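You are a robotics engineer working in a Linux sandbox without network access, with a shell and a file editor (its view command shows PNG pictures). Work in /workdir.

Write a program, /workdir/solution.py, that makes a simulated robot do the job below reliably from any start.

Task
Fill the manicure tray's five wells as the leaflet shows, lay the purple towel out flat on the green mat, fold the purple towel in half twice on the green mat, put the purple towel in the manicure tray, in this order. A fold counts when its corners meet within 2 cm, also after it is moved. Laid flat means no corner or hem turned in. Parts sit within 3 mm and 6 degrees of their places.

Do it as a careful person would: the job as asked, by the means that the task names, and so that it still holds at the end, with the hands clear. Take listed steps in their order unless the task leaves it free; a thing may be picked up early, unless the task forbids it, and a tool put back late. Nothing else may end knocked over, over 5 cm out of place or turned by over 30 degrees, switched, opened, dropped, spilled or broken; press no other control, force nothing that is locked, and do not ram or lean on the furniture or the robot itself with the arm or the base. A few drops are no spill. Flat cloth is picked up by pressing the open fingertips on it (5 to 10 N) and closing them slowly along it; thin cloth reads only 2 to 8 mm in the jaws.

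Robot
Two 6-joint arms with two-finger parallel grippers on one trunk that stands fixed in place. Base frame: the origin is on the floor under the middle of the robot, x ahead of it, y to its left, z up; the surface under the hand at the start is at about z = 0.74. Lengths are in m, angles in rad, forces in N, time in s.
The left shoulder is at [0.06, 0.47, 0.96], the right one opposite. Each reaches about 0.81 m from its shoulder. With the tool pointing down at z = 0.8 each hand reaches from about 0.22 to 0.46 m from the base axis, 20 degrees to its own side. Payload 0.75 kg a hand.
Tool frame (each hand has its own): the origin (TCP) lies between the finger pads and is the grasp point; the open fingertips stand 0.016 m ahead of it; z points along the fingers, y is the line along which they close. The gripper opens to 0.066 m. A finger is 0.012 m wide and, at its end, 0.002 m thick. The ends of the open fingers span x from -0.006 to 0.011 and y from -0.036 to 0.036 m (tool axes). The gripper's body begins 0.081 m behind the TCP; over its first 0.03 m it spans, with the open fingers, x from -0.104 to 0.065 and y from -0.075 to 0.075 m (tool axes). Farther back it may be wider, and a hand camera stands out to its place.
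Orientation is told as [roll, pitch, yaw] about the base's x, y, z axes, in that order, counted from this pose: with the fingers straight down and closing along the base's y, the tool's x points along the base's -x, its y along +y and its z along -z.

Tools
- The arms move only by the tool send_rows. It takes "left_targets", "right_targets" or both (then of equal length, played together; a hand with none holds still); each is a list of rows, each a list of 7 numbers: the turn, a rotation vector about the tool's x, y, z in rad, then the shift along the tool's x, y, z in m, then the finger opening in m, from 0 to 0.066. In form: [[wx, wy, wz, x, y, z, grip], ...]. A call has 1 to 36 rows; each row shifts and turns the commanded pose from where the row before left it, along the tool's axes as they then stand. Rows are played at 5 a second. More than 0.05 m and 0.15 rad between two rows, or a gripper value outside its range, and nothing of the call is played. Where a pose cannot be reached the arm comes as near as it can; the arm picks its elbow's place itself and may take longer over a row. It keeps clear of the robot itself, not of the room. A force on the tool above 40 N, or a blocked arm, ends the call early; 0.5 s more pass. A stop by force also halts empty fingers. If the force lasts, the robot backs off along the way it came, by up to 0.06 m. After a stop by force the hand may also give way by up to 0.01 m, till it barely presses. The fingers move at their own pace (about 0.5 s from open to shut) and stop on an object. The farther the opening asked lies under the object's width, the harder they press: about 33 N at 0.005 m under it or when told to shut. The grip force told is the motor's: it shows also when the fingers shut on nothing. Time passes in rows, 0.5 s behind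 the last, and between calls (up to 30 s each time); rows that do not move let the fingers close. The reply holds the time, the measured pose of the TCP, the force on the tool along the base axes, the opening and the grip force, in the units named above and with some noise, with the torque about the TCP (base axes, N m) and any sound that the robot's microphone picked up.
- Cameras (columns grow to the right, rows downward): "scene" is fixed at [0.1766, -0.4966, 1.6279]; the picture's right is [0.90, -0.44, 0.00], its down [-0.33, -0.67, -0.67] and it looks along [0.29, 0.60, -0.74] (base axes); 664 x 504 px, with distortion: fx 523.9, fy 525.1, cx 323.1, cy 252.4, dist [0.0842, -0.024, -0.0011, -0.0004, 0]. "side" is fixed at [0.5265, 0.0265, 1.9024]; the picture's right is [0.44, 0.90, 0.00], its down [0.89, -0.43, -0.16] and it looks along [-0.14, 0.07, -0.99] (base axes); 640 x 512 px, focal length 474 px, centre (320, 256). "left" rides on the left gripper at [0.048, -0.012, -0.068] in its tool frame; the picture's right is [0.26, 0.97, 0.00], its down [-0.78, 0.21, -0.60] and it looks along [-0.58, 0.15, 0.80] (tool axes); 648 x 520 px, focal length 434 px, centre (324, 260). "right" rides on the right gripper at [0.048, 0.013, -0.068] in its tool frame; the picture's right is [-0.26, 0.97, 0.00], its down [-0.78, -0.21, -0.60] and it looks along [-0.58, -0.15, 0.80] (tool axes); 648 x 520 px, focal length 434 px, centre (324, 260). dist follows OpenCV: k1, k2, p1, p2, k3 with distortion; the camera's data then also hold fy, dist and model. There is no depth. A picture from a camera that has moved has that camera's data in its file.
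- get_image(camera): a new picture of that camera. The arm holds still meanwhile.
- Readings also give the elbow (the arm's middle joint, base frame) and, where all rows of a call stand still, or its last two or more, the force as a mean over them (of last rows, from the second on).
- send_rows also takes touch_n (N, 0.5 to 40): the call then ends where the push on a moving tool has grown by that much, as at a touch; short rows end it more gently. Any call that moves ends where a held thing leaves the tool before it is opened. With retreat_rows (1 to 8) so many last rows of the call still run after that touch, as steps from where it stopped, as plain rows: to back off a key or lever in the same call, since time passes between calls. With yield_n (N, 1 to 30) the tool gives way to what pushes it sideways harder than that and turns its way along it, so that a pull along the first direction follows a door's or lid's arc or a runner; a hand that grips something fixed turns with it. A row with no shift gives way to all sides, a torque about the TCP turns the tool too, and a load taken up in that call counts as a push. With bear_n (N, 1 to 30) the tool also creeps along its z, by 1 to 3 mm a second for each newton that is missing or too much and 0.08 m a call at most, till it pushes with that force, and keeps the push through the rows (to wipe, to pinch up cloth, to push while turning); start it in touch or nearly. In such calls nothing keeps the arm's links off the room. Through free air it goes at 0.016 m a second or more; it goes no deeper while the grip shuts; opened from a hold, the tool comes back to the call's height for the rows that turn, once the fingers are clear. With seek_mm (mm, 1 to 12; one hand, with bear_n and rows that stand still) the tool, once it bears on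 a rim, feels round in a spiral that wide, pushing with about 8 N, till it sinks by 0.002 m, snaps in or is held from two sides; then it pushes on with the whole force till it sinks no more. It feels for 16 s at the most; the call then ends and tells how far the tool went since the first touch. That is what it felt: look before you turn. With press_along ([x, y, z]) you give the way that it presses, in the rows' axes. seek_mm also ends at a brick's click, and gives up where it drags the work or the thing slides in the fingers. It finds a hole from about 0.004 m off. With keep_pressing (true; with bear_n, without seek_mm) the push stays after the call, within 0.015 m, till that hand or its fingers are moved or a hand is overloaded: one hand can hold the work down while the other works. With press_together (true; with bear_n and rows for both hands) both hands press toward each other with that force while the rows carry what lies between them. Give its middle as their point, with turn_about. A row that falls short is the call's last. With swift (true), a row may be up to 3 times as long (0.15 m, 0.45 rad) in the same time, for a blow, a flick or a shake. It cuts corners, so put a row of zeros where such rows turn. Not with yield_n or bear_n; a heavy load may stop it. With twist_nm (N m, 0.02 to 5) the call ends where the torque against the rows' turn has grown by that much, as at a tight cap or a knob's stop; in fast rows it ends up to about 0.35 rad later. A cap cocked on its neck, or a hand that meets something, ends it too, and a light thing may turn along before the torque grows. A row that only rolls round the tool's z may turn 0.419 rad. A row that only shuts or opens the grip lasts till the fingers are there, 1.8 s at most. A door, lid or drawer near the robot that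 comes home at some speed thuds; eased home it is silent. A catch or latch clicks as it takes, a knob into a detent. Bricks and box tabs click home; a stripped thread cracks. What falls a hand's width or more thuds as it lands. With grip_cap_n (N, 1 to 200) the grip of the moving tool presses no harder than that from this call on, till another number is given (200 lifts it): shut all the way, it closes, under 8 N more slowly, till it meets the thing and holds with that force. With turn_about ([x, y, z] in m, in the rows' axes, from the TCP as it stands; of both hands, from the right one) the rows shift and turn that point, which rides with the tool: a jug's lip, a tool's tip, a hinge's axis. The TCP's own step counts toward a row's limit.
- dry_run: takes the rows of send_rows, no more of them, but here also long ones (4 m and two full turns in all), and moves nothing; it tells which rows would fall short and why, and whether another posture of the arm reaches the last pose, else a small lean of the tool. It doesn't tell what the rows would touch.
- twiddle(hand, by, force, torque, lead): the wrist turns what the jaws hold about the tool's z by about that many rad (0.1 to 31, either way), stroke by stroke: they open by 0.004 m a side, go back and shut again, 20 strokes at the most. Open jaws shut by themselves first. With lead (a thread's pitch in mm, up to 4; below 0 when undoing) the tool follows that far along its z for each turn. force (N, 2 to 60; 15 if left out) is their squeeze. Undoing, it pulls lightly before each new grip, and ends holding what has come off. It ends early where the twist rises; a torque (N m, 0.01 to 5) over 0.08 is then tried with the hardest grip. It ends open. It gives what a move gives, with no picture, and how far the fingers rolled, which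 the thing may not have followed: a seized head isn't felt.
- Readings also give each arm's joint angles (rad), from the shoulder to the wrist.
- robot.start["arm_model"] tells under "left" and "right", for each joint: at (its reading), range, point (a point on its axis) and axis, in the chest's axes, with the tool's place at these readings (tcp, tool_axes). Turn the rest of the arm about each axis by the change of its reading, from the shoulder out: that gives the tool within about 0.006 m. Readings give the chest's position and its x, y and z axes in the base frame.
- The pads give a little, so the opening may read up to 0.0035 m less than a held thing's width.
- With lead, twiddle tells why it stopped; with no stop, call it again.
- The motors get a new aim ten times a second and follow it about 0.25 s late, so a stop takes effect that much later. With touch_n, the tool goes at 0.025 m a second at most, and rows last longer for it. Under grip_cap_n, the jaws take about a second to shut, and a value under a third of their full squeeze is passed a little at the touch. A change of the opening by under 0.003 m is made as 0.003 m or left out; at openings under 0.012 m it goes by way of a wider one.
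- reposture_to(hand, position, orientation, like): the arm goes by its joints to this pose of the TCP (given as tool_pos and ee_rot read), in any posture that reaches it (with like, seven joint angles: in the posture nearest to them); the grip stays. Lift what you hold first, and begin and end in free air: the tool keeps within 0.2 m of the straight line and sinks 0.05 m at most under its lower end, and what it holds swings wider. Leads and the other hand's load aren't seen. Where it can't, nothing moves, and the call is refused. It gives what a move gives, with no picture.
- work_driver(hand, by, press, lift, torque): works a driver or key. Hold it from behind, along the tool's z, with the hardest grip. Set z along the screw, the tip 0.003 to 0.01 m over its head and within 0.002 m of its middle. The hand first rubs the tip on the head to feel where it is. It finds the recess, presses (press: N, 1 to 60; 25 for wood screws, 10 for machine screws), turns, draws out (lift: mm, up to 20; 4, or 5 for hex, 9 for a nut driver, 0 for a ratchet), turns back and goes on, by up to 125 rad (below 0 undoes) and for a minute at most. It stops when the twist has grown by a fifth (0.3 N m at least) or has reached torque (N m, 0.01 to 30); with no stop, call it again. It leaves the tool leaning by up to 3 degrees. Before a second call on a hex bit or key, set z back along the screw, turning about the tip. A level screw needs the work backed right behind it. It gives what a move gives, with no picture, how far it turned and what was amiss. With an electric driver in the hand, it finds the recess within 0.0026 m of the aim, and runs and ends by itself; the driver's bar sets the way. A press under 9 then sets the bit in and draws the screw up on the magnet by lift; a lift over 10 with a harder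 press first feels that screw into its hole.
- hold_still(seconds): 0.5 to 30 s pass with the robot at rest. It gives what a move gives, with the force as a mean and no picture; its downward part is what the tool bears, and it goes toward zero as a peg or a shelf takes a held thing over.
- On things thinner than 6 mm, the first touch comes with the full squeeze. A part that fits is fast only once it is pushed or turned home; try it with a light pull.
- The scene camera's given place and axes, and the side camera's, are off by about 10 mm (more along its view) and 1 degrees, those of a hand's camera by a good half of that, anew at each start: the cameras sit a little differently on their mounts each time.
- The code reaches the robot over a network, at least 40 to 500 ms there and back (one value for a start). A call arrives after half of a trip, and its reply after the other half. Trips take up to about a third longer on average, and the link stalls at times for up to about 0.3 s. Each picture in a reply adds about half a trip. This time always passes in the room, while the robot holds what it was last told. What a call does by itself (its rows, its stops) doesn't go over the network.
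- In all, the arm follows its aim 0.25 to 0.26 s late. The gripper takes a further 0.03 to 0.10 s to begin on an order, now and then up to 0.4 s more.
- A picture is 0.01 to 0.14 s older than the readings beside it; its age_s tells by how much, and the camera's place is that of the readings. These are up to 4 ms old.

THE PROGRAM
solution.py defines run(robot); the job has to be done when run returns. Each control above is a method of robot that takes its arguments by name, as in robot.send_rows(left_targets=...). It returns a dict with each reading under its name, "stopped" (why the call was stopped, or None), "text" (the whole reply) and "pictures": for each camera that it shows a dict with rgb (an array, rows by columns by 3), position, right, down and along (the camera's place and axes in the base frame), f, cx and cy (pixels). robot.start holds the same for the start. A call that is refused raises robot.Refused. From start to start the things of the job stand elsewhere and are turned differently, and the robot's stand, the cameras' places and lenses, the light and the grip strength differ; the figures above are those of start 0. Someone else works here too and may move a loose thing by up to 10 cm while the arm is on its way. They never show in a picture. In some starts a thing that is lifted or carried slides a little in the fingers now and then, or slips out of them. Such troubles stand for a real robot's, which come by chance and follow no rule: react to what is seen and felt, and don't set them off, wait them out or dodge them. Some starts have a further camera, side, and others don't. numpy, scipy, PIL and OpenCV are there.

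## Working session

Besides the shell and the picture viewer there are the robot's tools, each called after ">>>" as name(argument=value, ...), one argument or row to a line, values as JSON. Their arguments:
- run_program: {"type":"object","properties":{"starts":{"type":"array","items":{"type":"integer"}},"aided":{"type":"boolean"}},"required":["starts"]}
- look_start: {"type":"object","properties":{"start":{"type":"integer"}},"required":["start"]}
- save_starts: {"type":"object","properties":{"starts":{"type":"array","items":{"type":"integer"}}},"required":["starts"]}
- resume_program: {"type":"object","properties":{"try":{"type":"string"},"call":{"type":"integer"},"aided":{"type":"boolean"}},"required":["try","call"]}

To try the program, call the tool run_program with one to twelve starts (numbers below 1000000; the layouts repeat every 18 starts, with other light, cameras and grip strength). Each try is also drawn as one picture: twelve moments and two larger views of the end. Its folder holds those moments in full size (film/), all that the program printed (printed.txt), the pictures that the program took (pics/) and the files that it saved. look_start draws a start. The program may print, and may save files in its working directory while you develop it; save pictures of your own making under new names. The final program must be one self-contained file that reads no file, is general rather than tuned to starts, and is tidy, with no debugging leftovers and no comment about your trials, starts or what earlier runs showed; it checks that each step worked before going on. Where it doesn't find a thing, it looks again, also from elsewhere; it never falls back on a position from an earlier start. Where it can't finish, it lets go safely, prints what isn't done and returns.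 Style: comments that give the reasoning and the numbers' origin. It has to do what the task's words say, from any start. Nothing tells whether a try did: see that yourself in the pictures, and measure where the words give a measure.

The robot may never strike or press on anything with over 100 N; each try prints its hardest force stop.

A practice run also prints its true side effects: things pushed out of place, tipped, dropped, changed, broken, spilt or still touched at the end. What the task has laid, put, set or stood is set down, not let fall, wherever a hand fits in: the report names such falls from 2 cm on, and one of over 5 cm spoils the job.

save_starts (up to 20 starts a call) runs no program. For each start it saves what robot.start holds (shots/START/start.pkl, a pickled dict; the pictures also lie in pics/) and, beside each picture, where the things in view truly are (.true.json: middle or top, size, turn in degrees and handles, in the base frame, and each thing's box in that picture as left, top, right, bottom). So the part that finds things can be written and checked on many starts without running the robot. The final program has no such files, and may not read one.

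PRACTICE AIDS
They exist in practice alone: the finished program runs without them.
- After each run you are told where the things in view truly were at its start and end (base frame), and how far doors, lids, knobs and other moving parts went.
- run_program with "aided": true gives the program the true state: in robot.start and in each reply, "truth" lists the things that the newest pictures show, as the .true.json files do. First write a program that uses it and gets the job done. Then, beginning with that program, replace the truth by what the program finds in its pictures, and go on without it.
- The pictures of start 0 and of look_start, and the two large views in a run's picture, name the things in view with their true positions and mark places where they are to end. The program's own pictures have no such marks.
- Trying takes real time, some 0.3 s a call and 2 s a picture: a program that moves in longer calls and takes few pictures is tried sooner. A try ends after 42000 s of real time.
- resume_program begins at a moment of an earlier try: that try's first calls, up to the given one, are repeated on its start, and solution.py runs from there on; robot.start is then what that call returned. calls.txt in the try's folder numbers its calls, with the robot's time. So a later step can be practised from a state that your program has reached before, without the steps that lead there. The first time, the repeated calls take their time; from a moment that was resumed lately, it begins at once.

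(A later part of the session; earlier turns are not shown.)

```bash
cd /workdir && wc -l src/*.py && ls runs | tail -20 && cat mk.sh && cat exp/dbg.py && cat exp/e15.py
```

```text
   180 src/a_kin.py
   215 src/b_view.py
   261 src/c_calib.py
   199 src/d_rig.py
   270 src/e_parts.py
   277 src/f_bench.py
   425 src/g_filling.py
   383 src/h_cloth.py
   378 src/i_towel.py
    26 src/j_job.py
  2614 total
066_start40
066_start41
066_start42
067_start7
068_start7
069_start7
070_start7
071_start7
072_start7
073_start7
074_start7
075_start37
075_start43
075_start44
075_start45
075_start46
075_start47
075_start48
075_start49
076_start7
#!/bin/sh
cd /workdir; cat src/*.py exp/dbg.py exp/$1.py > solution.py; python3 -c "exec(open('solution.py').read())"; date

# ---- development only ----
import pickle, time, traceback
np.set_printoptions(precision=1, suppress=True, linewidth=200)
LOG=[]; TRUTH={}; T0=time.time()
def T_up(r):
    for t in r.get('truth') or []: TRUTH[t['name']+('T' if 'top' in t else '')]=t
class Spy:
    def __init__(s,robot): s._r=robot; s.start=robot.start; s.Refused=robot.Refused; s.n=0; s.t=0; T_up(robot.start)
    def __getattr__(s,name):
        def f(**kw):
            s.n+=1; r=getattr(s._r,name)(**kw); T_up(r); s.t=r.get('t',s.t)
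            if name=='get_image': s.pic=r['pictures'][kw['camera']]
            ex={k:r[k] for k in r if k not in s.start and 'allow' not in k and 'mean' not in k and k not in('taken','truth','stops so far')}
            if ex or r['stopped']: note('!!',name,r['stopped'],ex)
            return r
        return f
SPY=None
import builtins
NOTES=[]
def note(*a): NOTES.append(' '.join(map(str,(f'[{SPY.n} {SPY.t:.0f}s v{len(LOG)}]',)+a)))
def print(*a,**k): note('##',*a)
_look=Rig.look
def look(self,camera,picture=None):
    v=_look(self,camera,picture); p=dict(picture or SPY.pic)
    p['rgb']=cv2.imencode('.jpg',p['rgb'],[cv2.IMWRITE_JPEG_QUALITY,93,cv2.IMWRITE_JPEG_SAMPLING_FACTOR,cv2.IMWRITE_JPEG_SAMPLING_FACTOR_444])[1]
    v.idx=len(LOG); e=dict(n=SPY.n,cam=camera,pic=p,truth=dict(TRUTH),x=self.cal.x.copy(),slot=self.cal.slot,tools={k:(self.tool(k).p,self.tool(k).R,self.width(k)) for k in SHOULDER})
    LOG.append(e); v.entry=e; LIVE.add(v)
    return v
import weakref
LIVE=weakref.WeakSet()
cv2.setNumThreads(1)
View.__del__=lambda v:hasattr(v,"entry") and freeze(v)
def freeze(v): v.entry.update(pose=(v.pose.p,v.pose.R),gains=v.gains,hidden=np.packbits(v.hidden),joints=v.joints)
Rig.look=look
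def dump():
    for v in LIVE: freeze(v)
    pickle.dump(LOG,open('log.pkl','wb'))
def spied(f):
    def run(robot):
        global SPY
        SPY=Spy(robot)
        try: f(SPY)
        except Exception: note(traceback.format_exc()[-900:]);builtins.print(traceback.format_exc()[-200:])
        dump(); note('end real',round(time.time()-T0),'cpu',round(time.process_time()),'MB',__import__('resource').getrusage(0).ru_maxrss//1000);open('notes.txt','w').write('\n'.join(NOTES)+'\n');builtins.print(NOTES[-1])
    return run
NM=dict(zip(PARTS,['remover bottle','nail buffer block','cuticle cream jar','red polish bottle','pink polish bottle']))
def true_pose(b,part):
    if NM[part] not in TRUTH: return None
    W=b.mat@Pose(at_height(TRUTH['green matT']['top'],.74),np.eye(3)).inv();t=TRUTH[NM[part]]
    return W@Pose(t['centre'],turn_z(np.radians(t['yaw']-90))),t['tilt']
def vs_truth(b,part,pose):
    t=true_pose(b,part)
    if t is None: return ''
    return 'err',(pose.outer(UP*part.height/2)-t[0].p)*1000,'yaw %.0f'%np.degrees(wrap(heading(pose.R[:,0])-heading(t[0].R[:,0]),np.pi/2 if part.square else 2*np.pi)),'tilt %.0f/%s'%(np.degrees(np.arccos(min(1,pose.R[2,2]))),t[1])
def hook(cls,name,after=None,before=None):
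    f=getattr(cls,name)
    def g(self,*a,**k):
        if before: before(self,*a)
        r=f(self,*a,**k)
        if after: after(self,r,*a)
        return r
    setattr(cls,name,g)
_fp=fit_part;LAST=[0]
def fit_part(views,part,guesses,modes):
    pose,c=_fp(views,part,guesses,modes);LAST[0]=round(float(c),2)
    for v in views: v.entry['fit']=(PARTS.index(part),pose.p,pose.R,c,guesses[0].p,guesses[0].R,np.array(modes))
    return pose,c
hook(Filling,'locate',lambda s,r,p:note('locate',p.name,r.p*1000,LAST,*vs_truth(s.bench,p,r)))
hook(Filling,'plan',lambda s,r,*a:note('plan',r[0],'lean',LEANS[r[1][1]],r[2].p*1000))
hook(Filling,'expect',lambda s,r,k,*a:note('expect',LAST,'miss',s.rig.miss(k)*1000))
hook(Filling,'measure_hold',lambda s,r,k,*a:note('hold',LAST,'w %.1f'%(s.rig.width(k)*1000),s.bench.loads[k][1].p*1000,'miss',s.rig.miss(k)*1000,*vs_truth(s.bench,s.bench.loads[k][0],r)))
hook(Filling,'release',before=lambda s,k,p:note('release miss',s.rig.miss(k)*1000,'tray',s.rig.cal.x[s.rig.cal.slot['tray']]*1000))
hook(Bench,'sweep',before=lambda s:note('sweep'))
def _mv(s,r,paths,step=0.03,*a):
    if step<=0.01 and VERB: note('   miss',*[s.miss(k)*1000 for k in paths])
VERB=[1]
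hook(Rig,'follow',_mv)
def _tr(s,r,views):
    W=s.mat@Pose(at_height(TRUTH['green matT']['top'],.74),np.eye(3)).inv() if TRUTH else None
    for v in views: v.entry['x']=s.cal.x.copy()
    if W and VERB:
        t=W.inv()@s.tray;tt=TRUTH['manicure tray'];note('   reg',r,'tray err',(t.p-tt['centre'])[:2]*1000,'%.1f'%(np.degrees(heading(t.R[:,0]))-tt['yaw']),tt['centre'])
hook(Bench,'register',_tr)
import os,glob
def _enc(o):
    if isinstance(o,Pose): return ('P',o.p,o.R)
    if isinstance(o,Part): return ('Q',PARTS.index(o))
    if isinstance(o,dict): return ('D',[(_enc(k),_enc(v)) for k,v in o.items()])
    return ('V',o)
def _dec(o):
    return Pose(o[1],o[2]) if o[0]=='P' else PARTS[o[1]] if o[0]=='Q' else {_dec(k):_dec(v) for k,v in o[1]} if o[0]=='D' else o[1]
def ckpt(b,tag,**extra):
    g=b.rig
    d=dict(tag=tag,t=SPY.t,q=np.r_[g.reply['left_joint angles'],g.reply['right_joint angles']],cal=_enc(vars(g.cal)),places=_enc(b.places),extra=_enc(extra),truth=dict(TRUTH),reply={k:v for k,v in g.reply.items() if k!='pictures'},
           rig=_enc({k:v for k,v in vars(g).items() if k not in('robot','reply','cal')}))
    pickle.dump(d,open(f'ckpt_{SPY.n}.pkl','wb'));note('CKPT',tag)
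def restore(robot):
    s=robot.start;best=None
    C=[pickle.load(open(f,'rb')) for f in glob.glob('/workdir/runs/*/ckpt_*.pkl')] if not EMB else pickle.loads(__import__('base64').b64decode(EMB))
    q=np.r_[s['left_joint angles'],s['right_joint angles']] if 'left_joint angles' in s else None
    d=min(C,key=lambda d:abs(d['t']-s['t'])*.01+(0 if q is None else norm(d['q']-q)))
    note('restored',d['tag'],d['t'],s['t'],None if q is None else norm(d['q']-q))
    g=Rig.__new__(Rig);vars(g).update(_dec(d['rig']));g.robot=robot;g.reply=d['reply'];g.cal=Calibration.__new__(Calibration);vars(g.cal).update(_dec(d['cal']))
    b=Bench(g);b.places=_dec(d['places']);TRUTH.update({**d['truth'],**TRUTH})
    return b,d['tag'],_dec(d['extra'])
EMB=None
def tw():
    t=TRUTH.get('purple towel')
    return '' if not t else ' '.join(','.join('%d'%round(x*1000-(740 if i==2 else 0)) for i,x in enumerate(c)) for c in t['own_corners'])+' open %s top %d'%(t['lies_open'],t['top_z']*1000-740)
SPYPICS=[1]
def _spy(s,tag,sides):
    if SPYPICS:
        for k in sides: s.rig.look(k)
    note('  ',tag,*['%s w%.1f f%.0f miss%s F%s'%(k[0],s.rig.width(k)*1000,s.rig.reply[k+'_finger_force'],s.rig.miss(k)[3:]*1000,s.rig.reply[k+'_contact_force']) for k in sides],tw())
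Hands.spy=_spy
def _fpr(s,r,views,*a):
    for v in views: v.entry['pts']=[(at_height(s.outline[::2],MAT_Z+.002),(0,255,255))]
    note('footprint %.4f'%s.area,*['%d,%d:%d'%(*(c[0]*1000),np.degrees(c[2])) for c in s.corners()[:7]],'|',tw())
hook(Footprint,'__init__',_fpr)
hook(Towel,'hang',lambda s,r,k:note('hang',k,'L %.3f'%r,'nip',s.rig.tool(k).outer(NIP)*1000-[0,0,740],tw()))
hook(Towel,'free_hem',lambda s,r,f:note('free_hem',r and ({k:p.wide.p*1000 for k,p in r[0].items()},r[1:])))
hook(Towel,'lies_flat',lambda s,r,f:note('flat?',r,*(f.quad()*1000),cdist(f.quad(),f.outline).min(1)*1000))
_fc=find_corners
def find_corners(views,frame):
    r=_fc(views,frame);note('corners',*[','.join('%d'%round(x) for x in (p+[0,0,frame.p[2]-.74])*1000) for p in r])
    for v in views: v.entry.update(insp=((frame.p[:2],towards(heading(frame.R[:,0])+.85)),frame.p[2]))
    return r
hook(Towel,'loose_corners',lambda s,r,k,c:note('RESULT      measured %.1f'%(pdist(r).max()*1000)))
hook(Footprint,'oblong',before=lambda s,z,p:note('oblong',norm(s.quad()-np.roll(s.quad(),-1,0))*1000,'gap',np.percentile(hull_gap(s.outline,s.quad()),[0,100])*1000))
hook(Bench,'tray_in_place',lambda s,r,v:r or note('tray NOT in place'))
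for _n in ('fold_lengthwise','fold_across','even_out','stow'):
    hook(Towel,_n,before=lambda s,q,*a,_n=_n:(note('quad',*(q*1000)),ckpt(s.bench,_n,q=(q,*a) if a else q)))
hook(Towel,'open_out',before=lambda s,f:ckpt(s.bench,'open_out',at=f.middle))
hook(Towel,'spread',before=lambda s,*a:ckpt(s.bench,'spread',at=s.last_seen))
def _spy(s,tag,sides):
    if tag in SPYPICS:
        for k in sides: s.rig.look(k)
    note('  ',tag,*['%s w%.1f nip%s miss%s'%(k[0],s.rig.width(k)*1000,(s.rig.tool(k).outer(NIP)*1000-[0,0,740]).round().astype(int),(s.rig.miss(k)[3:]*1000).round().astype(int)) for k in sides],tw() if tag in SPYPICS else '')
Hands.spy=_spy
SPYPICS=['up','laid','high','draped']

def truthc(b):
    W=b.mat@Pose(at_height(TRUTH['green matT']['top'],.74),np.eye(3)).inv()
    return W.outer(np.array(TRUTH['purple towel']['own_corners']))
ORDER=[None]
def result(t,tag,q=None):
    if 'purple towel' not in TRUTH: return
    C=truthc(t.bench)*1000
    if tag=='fold1':
        F=ORDER[0]; o=np.argsort(F[:,1]); r,l=o[:2],o[2:]
        r=r[np.argsort(-F[r,0])]; l=l[np.argsort(F[l,0])]; ORDER.append(np.r_[r,l]); TRUTH['order']=ORDER[-1]
    C=C[TRUTH['order']]
    ax=np.array(axes_of(q))
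    if norm(q[1]-q[0])>norm(q[3]-q[0]): ax=ax[::-1]
    D=(C[:,:2]-np.array(q[0])*1000)@ax.T
    f=lambda v:','.join('%d'%round(x) for x in v)
    note('RESULT',tag,'A',f(D[0]-D[1]),'B',f(D[3]-D[2]),*(['B-A',f((D[2]+D[3]-D[0]-D[1])/2),'SPREAD %.0f'%cdist(D,D).max()] if tag!='fold1' else []),'|',*[f(np.r_[d,c[2]-740]) for d,c in zip(D,C)],'|',*[f((p-q[0])@ax.T*1000) for p in q[1:]],'turn %.0f'%np.degrees(heading(ax[0])))
hook(Towel,'fold_lengthwise',lambda s,r,q:result(s,'fold1',r),lambda s,q:TRUTH and ORDER.__setitem__(0,truthc(s.bench)))
hook(Towel,'fold_across',lambda s,r,q:result(s,'fold2',r))
hook(Towel,'lay_packet',lambda s,r,c,w:result(s,'stow' if c[1]>.3 else 'even',r))
def _hand(s,q):
    if 'purple towel' in TRUTH:
        C=truthc(s.bench);note('RESULT hand %+d'%np.sign(np.cross(C[1]-C[0],C[2]-C[1])[2]))
hook(Towel,'fold_lengthwise',before=_hand)
hook(Towel,'swing_packet',lambda s,r,*a:note('   w %.1f'%(s.rig.width('left')*1000)))
ATTEMPTS=4
_run=run
@spied
def run(robot):
    VERB.clear()
    if robot.start['t']<1: return _run(robot)
    b,tag,ex=restore(robot);t=Towel(b);exec(PRE)
    S=['fold_lengthwise','fold_across','even_out','stow']
    if tag in S:
        q=ex['q']
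        for n in S[S.index(tag):]: q=getattr(t,n)(*(q if n=='stow' else [q]))
    else:
        t.last_seen=np.array(ex['at']);t.run()
    f=Filling(b)
    for p in PARTS: f.seat(p)
SPYPICS=[]
PRE=""
```

```bash
cd /workdir && cat src/i_towel.py
```

```text
# ======================================================================================
# Steps 2 to 4: the towel
# ======================================================================================

INWARD = {side: np.array([0.0, MIRROR[side]]) for side in SHOULDER}   # from each hand towards the other
ATTEMPTS = 14    # cloth never falls the same way twice, so a poor fold is undone and made anew
MEET = 0.0185    # the 2 cm within which the corners have to meet, less the error of measuring
NEAREST = 0.23   # cloth that hangs nearer than this would touch the robot's plinth
# Round the second fold the outer layer has half a circle of one layer's thickness farther to go, so its
# corners fall short of the inner ones. Jaws that close SLANT radians askew for the first fold shift the
# layers by a third of that, which shares the shortfall out between the strip's two ends.
SHORTFALL, SLANT = 3 * LAYER, 0.4


def round_about(point, radius):
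    return point[:2] + radius * circle(12)


def axes_of(corners):
    """The directions away from the robot and to the left, of corners that run anticlockwise from the near right."""
    along = unit(corners[2] + corners[3] - corners[0] - corners[1])
    return -left_of(along), along


def with_bottom_corner(found):
    """The stacked corners that were found (x along the packet's short side), and the hidden one under them."""
    if len(found):
        top = found[np.argmax(found @ [0.7, 0.7, 1.0]), :2]
        offsets = found[:, :2] - top
        inner = found[(norm(offsets) > 0.01) | (offsets.sum(axis=1) < -0.003), :2]   # not the top corner or its shadow
    if not len(found) or not len(inner):
        raise Setback("its corners cannot be made out")
    # An inner corner that does not show lies a layer's thickness behind the other. Top and bottom share the shortfall.
    behind = inner[:, 1].min() + inner[:, 1].max() + LAYER * (np.ptp(inner, axis=0).max() < 0.004)
    return np.vstack([inner, top, [inner[:, 0].mean() + 0.005, behind + SHORTFALL - top[1]]])


class Towel:
    """Lays the towel out, folds it twice and puts it in the tray."""

    def __init__(self, bench):
        self.bench, self.rig, self.hands = bench, bench.rig, Hands(bench)
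        self.last_seen = bench.mat.p if bench.heap is None else bench.heap.data.mean(axis=0)
        self.open_ground = np.array([max(bench.mat.p[0] - 0.085, 0.43), 0.0])   # both hands reach it, and the edge is far
        bench.heap = None

    def run(self):
        for _ in range(ATTEMPTS):
            try:
                self.put_down()
                strip = self.fold_lengthwise(self.lay_flat())
                self.stow(*self.even_out(self.fold_across(strip)))
                return
            except Setback as setback:
                print(f"towel: {setback}")
        raise Failure("the towel could not be folded neatly and put in the tray")

    def put_down(self):
        """Lower whatever is held to the mat and let go of it."""
        hands = self.hands
        empty = [side for side in SHOULDER if side not in hands.holding or self.rig.width(side) < NO_CLOTH]
        if empty:
            hands.let_go({side: np.zeros(2) for side in empty})
            self.bench.travel({side: self.bench.hub(side) for side in empty})
        if hands.holding:
            nips = {side: np.maximum(hands.nip(side), [0, -1, MAT_Z + 0.36]) for side in hands.holding}
            middle = np.mean(list(nips.values()), axis=0)
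            self.last_seen = np.array([self.bench.mat.p[0] - 0.04, 0.03, middle[2]])
            spots = {side: self.last_seen + 0.9 * (nip - middle) for side, nip in nips.items()}
            hands.carry({side: [nips[side], spot, at_height(spot, MAT_Z + 0.04)] for side, spot in spots.items()})
            hands.let_go({side: np.zeros(2) for side in spots})

    def see(self, spots, distance=0.4, z=MAT_Z + LAYER / 2):
        """The towel's footprint, looked for among the spots first, with all its rim seen twice if may be."""
        views = []
        for _ in range(4):
            views += self.hands.glance(spots, views, distance)
            try:
                shape = Footprint(views, z)
            except Setback:
                views = self.bench.sweep()
                shape = Footprint(views, z)
            spots = shape.rim()
            if np.min(sum(view.shows(view.project(at_height(spots, z))) for view in views)) >= 2:
                break
        self.last_seen = shape.middle
        return shape

    def see_end(self, point, radius, z=MAT_Z + LAYER / 2):
        """The footprint round a point where the towel lies while a hand holds up the rest of it."""
        views = []
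        for _ in range(2):
            views += self.hands.glance(round_about(point, radius), views, 0.28)
        return Footprint(views, z)

    # ---- laying out ----

    def lay_flat(self):
        """Drape the towel by a long hem until it is seen to lie flat on the mat. Returns its corners."""
        shape, drapes = self.see(round_about(self.last_seen, 0.17)), 0
        for _ in range(8):
            if self.lies_flat(shape):
                return shape.quad()
            hem = self.free_hem(shape) if shape.area > 0.7 * TOWEL.prod() and drapes < 3 else None
            if hem is None:
                shape, drapes = self.open_out(shape), 0
                hem = self.free_hem(shape)
            if hem is not None:
                shape, drapes = self.spread(*hem), drapes + 1
        raise Setback("it would not lie flat")

    def lies_flat(self, shape):
        """A turned-in hem makes a side short, and a turned-in corner leaves the place bare where the hems meet."""
        corners = shape.quad()
        sides = norm(corners - np.roll(corners, -1, axis=0))
        return (shape.area > 0.96 * TOWEL.prod() and np.all(np.abs(sides - np.tile(TOWEL, 2)) < 0.012)
                and cdist(corners, shape.outline).min(axis=1).max() < 0.012
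                and np.all(np.abs(self.bench.mat.inner(at_height(corners, 0.0))[:, :2]) < LANDMARKS["mat"][:2] / 2)
                and all(plan is not NO_PINCH for plan in self.ridge_plans(corners).values()))

    def free_hem(self, shape):
        """(pinch plans, span, face) for the best long hem that lies free from corner to corner, or None."""
        best = (np.inf, None)
        for right, left in itertools.permutations([corner for corner in shape.corners() if corner[2] < 2.4], 2):
            length = norm(left[0] - right[0])
            if left[0][1] - right[0][1] < 0.12 or not TOWEL[1] - 0.07 < length < TOWEL[1] + 0.025:
                continue
            share = shape.hem_share(right[0], left[0])
            # Lifted by this hem, the side that is up now faces the way in which the cloth lies from it.
            face = 0.0 if (shape.middle - right[0]) @ left_of(left[0] - right[0]) < 0 else np.pi
            # The far edge of a towel that lies double is a fold and no hem.
            if share > 0.6 and (face == 0 or shape.area > 0.7 * TOWEL.prod()):
                plans = {side: self.hands.pinch_plan(side, *corner[:2], slack=0.7, ending=face)
                         for side, corner in (("left", left), ("right", right))}
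                cost = (0.3 * sum(plan.cost for plan in plans.values()) - 2 * share + 20 * abs(length - TOWEL[1])
                        + max(left[2], 1.9) + max(right[2], 1.9) + 0.1 * face)
                if cost < best[0]:
                    best = (cost, (plans, min(length, TOWEL[1]) - 0.024, face))
        return best[1]

    def spread(self, plans, span, face):
        """Lift the towel by the ends of a long hem and drape it over the mat."""
        mat = self.bench.mat.p
        far = min(mat[0] + TOWEL[0] / 2, 0.685)   # the right arm reaches no corner beyond that
        middle = np.array([far - TOWEL[0] / 2, mat[1] - 0.01])
        self.hands.pinch(plans)
        self.drape(span, TOWEL[0] - HELD, [far - 0.022, middle[1]], {side: face for side in SHOULDER})
        self.hands.let_go({side: unit([1.0, 0.0] - 0.5 * INWARD[side]) for side in SHOULDER})
        return self.see(middle + 0.75 * TOWEL * circle(4), 0.45)

    def drape(self, span, drop, end, faces):
        """Hang the cloth, `drop` long, between the hands and draw it over the table's front edge up to `end`.

        The edge strokes it smooth, and its free parts trail towards the robot.
        """
        def carry(*stops, **options):
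            self.hands.carry({side: [at_height([x, end[1]] - INWARD[side] * (span - slack) / 2, MAT_Z + z)
                                     for x, z, slack in stops] for side in SHOULDER},
                             faces, {side: 0.55 * INWARD[side] for side in SHOULDER}, **options)

        front = self.bench.mat.p[0] + TABLE_FRONT
        before = max(front - 0.03, NEAREST)
        slack = max(0.02, span - norm(self.hands.nip("left") - self.hands.nip("right")))
        carry((front + 0.15, 0.2, slack), (front + 0.13, drop + 0.07, 0.02))
        carry((before, drop + 0.05, 0.0), rest=2)
        self.hands.spy("stretched", SHOULDER)
        shares = np.array([0.2, 0.4, 0.6, 0.75, 0.88])
        radii = drop - 0.05 + shares * (end[0] - front - drop + 0.05)
        carry((before, drop - 0.05, 0.0), *zip(front + radii * np.sin(shares * np.pi / 2), radii * np.cos(shares * np.pi / 2),
                                               0 * shares), (end[0], 0.02, 0.0), step=0.018)
        self.hands.spy("draped", SHOULDER)

    def open_out(self, shape):
        """Turn a heap into two overlapping triangles, the upper one with a free long hem.

        However the towel is held, its lowest point is a corner; and held by a corner, its
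        lowest point is the opposite one. Draped by those two, it folds along its diagonal.
        """
        hands = self.hands
        grips = [(side, hands.pinch_plan(side, point, inward, 2, slack=1.2), angle)
                 for point, inward, angle in shape.corners() for side in SHOULDER]
        if not grips:
            raise Setback("no place to take hold of it was found")
        side, plan, _ = min(grips, key=lambda grip: grip[1].cost + abs(grip[2] - 1.6) + np.random.uniform(0, 0.3))
        hands.pinch({side: plan})
        if norm(shape.middle - self.bench.tray.p[:2]) < 0.2:   # straight up, so as not to drag it over the bottles
            hands.carry({side: [at_height(shape.middle, MAT_Z + z) for z in (0.17, 0.4)]})
        for _ in range(6):
            length = self.hang(side)
            self.take_lowest_corner(side, length)
            if length > norm(TOWEL) - 0.05:
                break
            hands.carry({side: [at_height(hands.nip(side)[:2] - 0.25 * length * INWARD[side], MAT_Z + 0.04)]},
                        leans={side: 0.5 * INWARD[side]})
            hands.let_go({side: -INWARD[side]})
            side = OTHER[side]
        else:
            raise Setback("it would not hang by one corner")
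        drop = TOWEL.prod() / norm(TOWEL)
        end = np.array([self.bench.mat.p[0] + 0.06, 0.04])
        self.drape(length - HELD - 0.025, drop, end, self.facing_each_other())
        hands.let_go({side: -INWARD[side] for side in SHOULDER})
        return self.see(end + [[0, -0.25], [0, 0.25], [-drop, -0.1], [-drop, 0.1]], 0.45)

    def facing_each_other(self):
        """Faces that put a finger of each holding hand, whichever needs less of the wrist, towards the other hand."""
        return {side: -np.copysign(np.pi / 2, offset) for side, offset in self.hands.holding.items()}

    def hang(self, side):
        """Let the towel hang free from one hand, and see with the other how far down it reaches."""
        hands, bench, other = self.hands, self.bench, OTHER[side]
        top = at_height(self.open_ground - 0.03 * INWARD[side], MAT_Z + norm(TOWEL) + 0.05)
        bench.travel({other: bench.hub(other)})
        hands.carry({side: [top + (hands.nip(side) - top) * [0.7, 0.7, 0.55], top]}, self.facing_each_other(), step=0.03)
        views = []
        for x, y in ((0.27, 0.36), (0.5, 0.3)):
            post = np.array([x, y * MIRROR[side], TRAVEL_Z])
            bench.travel({other: hands.pose_at(other, post, heading(top - post), 0.55 * unit((top - post)[:2]))}, rest=1)
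            views.append(self.rig.look(other))
        views += bench.fixed_views()
        column = Grid(top - 0.14, top + 0.14, 0.008).xy.reshape(-1, 2)
        points = np.vstack([at_height(column, z) for z in np.arange(MAT_Z + 0.01, top[2] - 0.15, 0.008)])
        points = points[painted_share(views, [view.paint("purple") for view in views], points) > 0.9]
        if not len(points):
            raise Setback("it is not seen to hang from the hand")
        # The very tip is too thin and dark to show.
        return min(self.rig.tool(side).outer(NIP)[2] - points[:, 2].min() + 0.015, norm(TOWEL) - HELD)

    def take_lowest_corner(self, side, length):
        """Trail the hanging towel so that its lowest corner comes to lie flat, and pinch that with the other hand."""
        hands, way, spot = self.hands, INWARD[side], self.open_ground
        stops = ((0.09, length), (-0.03, length - 0.05), (-0.12, length - 0.11), (-0.45 * length, 0.55 * length))
        hands.carry({side: [at_height(spot + y * way, MAT_Z + z) for y, z in stops]}, self.facing_each_other(),
                    {side: 0.4 * way}, step=0.022)
        corners = [corner for corner in self.see_end(spot, 0.1).corners()
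                   if norm(corner[0] - spot) < 0.2 and corner[0][0] > self.bench.mat.p[0] + TABLE_FRONT + 0.04]
        if not corners:
            raise Setback("its lowest corner is not to be seen")
        point, inward, _ = max(corners, key=lambda corner: norm(corner[0] - hands.nip(side)[:2]) - 0.03 * max(corner[2], 1.8))
        hands.pinch({OTHER[side]: hands.pinch_plan(OTHER[side], point, inward, slack=1.2)})

    # ---- folding ----

    def ridge_plans(self, corners):
        """Pinches just inside the middles of the short hems."""
        away, along = axes_of(corners)
        middles = {"right": corners[:2].mean(axis=0), "left": corners[2:].mean(axis=0)}
        return {side: self.hands.ridge_plan(side, middle + MIRROR[side] * 0.022 * along, towards(heading(away) - SLANT))
                for side, middle in middles.items()}

    def fold_lengthwise(self, corners):
        """Lift the towel by its middle line, so that it hangs double, and lay it down so. Returns the strip."""
        def carry(stops, lean, **options):
            hands.carry({side: [at_height([max(x, NEAREST), end[1]] - INWARD[side] * span / 2, MAT_Z + z) for x, z in stops]
                         for side in SHOULDER}, {side: -SLANT for side in SHOULDER},
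                        {side: 0.3 * INWARD[side] + [lean, 0.0] for side in SHOULDER}, **options)

        hands, mat = self.hands, self.bench.mat.p
        end = np.array([max(mat[0] - 0.025, 0.46), mat[1] + 0.015])
        hands.pinch(self.ridge_plans(corners))
        span = norm(hands.nip("left") - hands.nip("right")) - 0.003
        carry([(corners[:, 0].mean(), 0.16), (end[0] - 0.24, 0.175)], 0.0, step=0.02, rest=2)
        hands.spy("hung", SHOULDER)
        # The hems touch down on a shallow slope, so that both of them trail and neither is tucked under.
        carry([(end[0] - 0.21, 0.135), (end[0] - 0.13, 0.1), (end[0] - 0.06, 0.06), (end[0], 0.02)], -0.5, step=0.012)
        hands.let_go({side: np.array([1.0, 0.0]) for side in SHOULDER})
        strip = self.see(end + [[-0.14, -0.2], [0, -0.2], [0, 0.2], [-0.14, 0.2]], 0.36, MAT_Z + 1.5 * LAYER)
        return strip.oblong(TOWEL * [0.5, 1], 0.025)   # the pinches leave bulges in the fold

    def fold_across(self, corners):
        """Bring the strip's left end over onto its right one. Returns the packet."""
        def carry(*stops):
            for x, share, z, lean in stops:
                hands.carry({side: [at_height(end + x * away + share * length * along, MAT_Z + z)]},
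                            {side: heading(-along)}, {side: lean * along}, step=0.014)

        hands, side = self.hands, "left"
        away, along = axes_of(corners)
        hands.pinch({side: hands.pinch_plan(side, corners[3] + 0.053 * away, -along, 2, 0.1)})
        inset = 0.053 * away + 0.054 * along
        end = corners[0] + inset
        length = norm(end - hands.nip(side)[:2])
        carry((0, 0.93, 0.06, 0.3), (0.003, 0.8, 0.09, 0.6), (0.01, 0.6, 0.12, 0.6), (0.015, 0.45, 0.15, 0.5),
              (0.015, 0.33, 0.165, 0.4))
        hands.spy("high", [side])
        end = self.see_end(corners[0] + 0.03 * (away + along), 0.06, MAT_Z + 2 * LAYER).corner_near(corners[0], away, along)
        end = end + inset
        self.bench.travel({OTHER[side]: self.bench.hub(OTHER[side])})
        carry((0.012, 0.17, 0.13, 0.2), (0.006, 0.06, 0.08, 0), (0, 0.015, 0.05, 0))
        hands.settle({side: at_height(end, MAT_Z + 0.024)})
        hands.let_go({side: -along})
        return self.see_packet(end + 0.025 * away + 0.05 * along)

    def see_packet(self, middle):
        """The corners of the twice folded towel's outline. A layer that has slipped away shows in it."""
        return self.see(round_about(middle, 0.12), 0.28, MAT_Z + 2 * LAYER).oblong(TOWEL / 2, 0.012)

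    def loose_corners(self, side, corners):
        """Where the towel's own four corners lie, near the first corner of the packet's outline."""
        bench, views = self.bench, []
        point, inward = bench.ground(corners[0]) + UP * 3 * LAYER, unit(corners[2] - corners[0])
        for tool in self.hands.close_posts(side, point, inward):
            bench.travel({side: tool, OTHER[side]: bench.hub(OTHER[side])}, MAT_Z + 0.14, rest=1)
            views.append(self.rig.look(side))
        bench.register(views)
        frame = Pose(point, turn_z(heading(axes_of(corners)[0])))
        return frame.outer(at_height(with_bottom_corner(find_corners(views, frame)), 0.0))[:, :2]

    # ---- putting away ----

    def berth(self, size):
        """Where in the tray the packet's loose corners are to lie, and the direction of its diagonal from there."""
        tray = self.bench.tray
        middle = tray.outer(at_height(np.mean(COMPARTMENT, axis=0), 0.0))[:2]
        diagonal = tray.R[:2, :2] @ size
        diagonal *= np.sign(diagonal @ outward("left", middle)[:2])   # so the hand ends at the nearer corner
        return middle - diagonal / 2, unit(diagonal)

    def lift_packet(self, corners, loose, height):
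        """Lift the packet by its four loose corners, which keeps them together, until it hangs."""
        way, middle = unit(corners[2] - corners[0]), loose.mean(axis=0)
        corner = middle + way * ((loose - middle) @ way).min()
        self.hands.pinch({"left": self.hands.pinch_plan("left", corner + 0.016 * way, way, 4, 0.25)})
        self.swing_packet(corner, way, [(0.105, 0.12)], step=0.018)
        # Half way up, a layer that was missed still lies where it was. One that drops out later takes 1 to 2 mm with it.
        width, bared = self.rig.width("left"), at_height(round_about(corner + 0.04 * way, 0.008), MAT_Z + LAYER)
        for view in self.hands.glance(round_about(corner + 0.04 * way, 0.05), [], 0.28):
            if painted_share([view], [view.paint("purple")], bared, 1).mean() > 0.5:
                raise Setback("its bottom layer was left behind")
        self.bench.travel({"right": self.bench.hub("right")})
        self.swing_packet(corner, way, [(0.175, 0.2), (0.235, 0.265), (0.235, height)], step=0.018)
        if self.rig.width("left") < width - 0.001:
            raise Setback("one of its layers has slipped out of the fingers")

    def swing_packet(self, corner, way, stops, lean=0.0, **options):
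        """Carry the held corners through stops that are given as distance from a place along a way, and height."""
        self.hands.carry({"left": [at_height(corner + ahead * way, MAT_Z + z) for ahead, z in stops]},
                         {"left": heading(way)}, {"left": lean * way}, **options)

    def lay_packet(self, corner, way):
        """Trail the hanging packet down so that its loose corners come to lie at a place. Returns it, those first."""
        self.swing_packet(corner, way, [(0.22, 0.22), (0.175, 0.18), (0.115, 0.125), (0.06, 0.068)], 0.5, step=0.012)
        self.hands.settle({"left": self.bench.ground(corner + 0.034 * way) + UP * 0.018})
        self.hands.let_go({"left": -0.6 * way})
        corners = self.see_packet(corner + 0.125 * way)
        return np.roll(corners, -np.argmin(corners @ way), axis=0)

    def even_out(self, corners):
        """See that the corners meet. Where they nearly do, hanging the packet by them draws its layers into line."""
        for lifts_left in (2, 1, 0):
            loose = self.loose_corners("right", corners)
            if pdist(loose).max() < MEET:
                return corners, loose
            if pdist(loose).max() > MEET + 0.003 * lifts_left:
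                break
            goal, way = corners[0] + [0.0, 0.05], unit(corners[2] - corners[0])
            self.lift_packet(corners, loose, 0.27)
            self.swing_packet(goal, way, [(0.22, 0.27)], step=0.02, rest=3)
            corners = self.lay_packet(goal, way)
        raise Setback("its corners do not meet")

    def stow(self, corners, loose):
        bench = self.bench
        if not bench.tray_in_place(self.hands.glance(round_about(bench.tray.p, 0.16), [], 0.4)):
            bench.sweep()
            bench.places = {part: bench.tray @ part.well for part in PARTS}
        goal, way = self.berth(np.array(axes_of(corners)) @ (corners[2] - corners[0]))
        self.lift_packet(corners, loose, 0.36)   # so it hangs clear of the bottles
        self.swing_packet(goal, way, [(0.22, 0.36)], step=0.02, rest=3)
        if not bench.tray_in_place([self.rig.look("left")] + bench.fixed_views()):
            raise Setback("the tray is no longer where it was")
        corners = self.lay_packet(goal, way)
        if box_distance(bench.tray.inner(at_height(corners, 0.0))[:, :2], *COMPARTMENT).max() > 0.015:
            raise Setback("it hangs over the tray's brim")
        if pdist(self.loose_corners("left", corners)).max() > MEET:
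            raise Setback("its corners have come apart in the tray")
```

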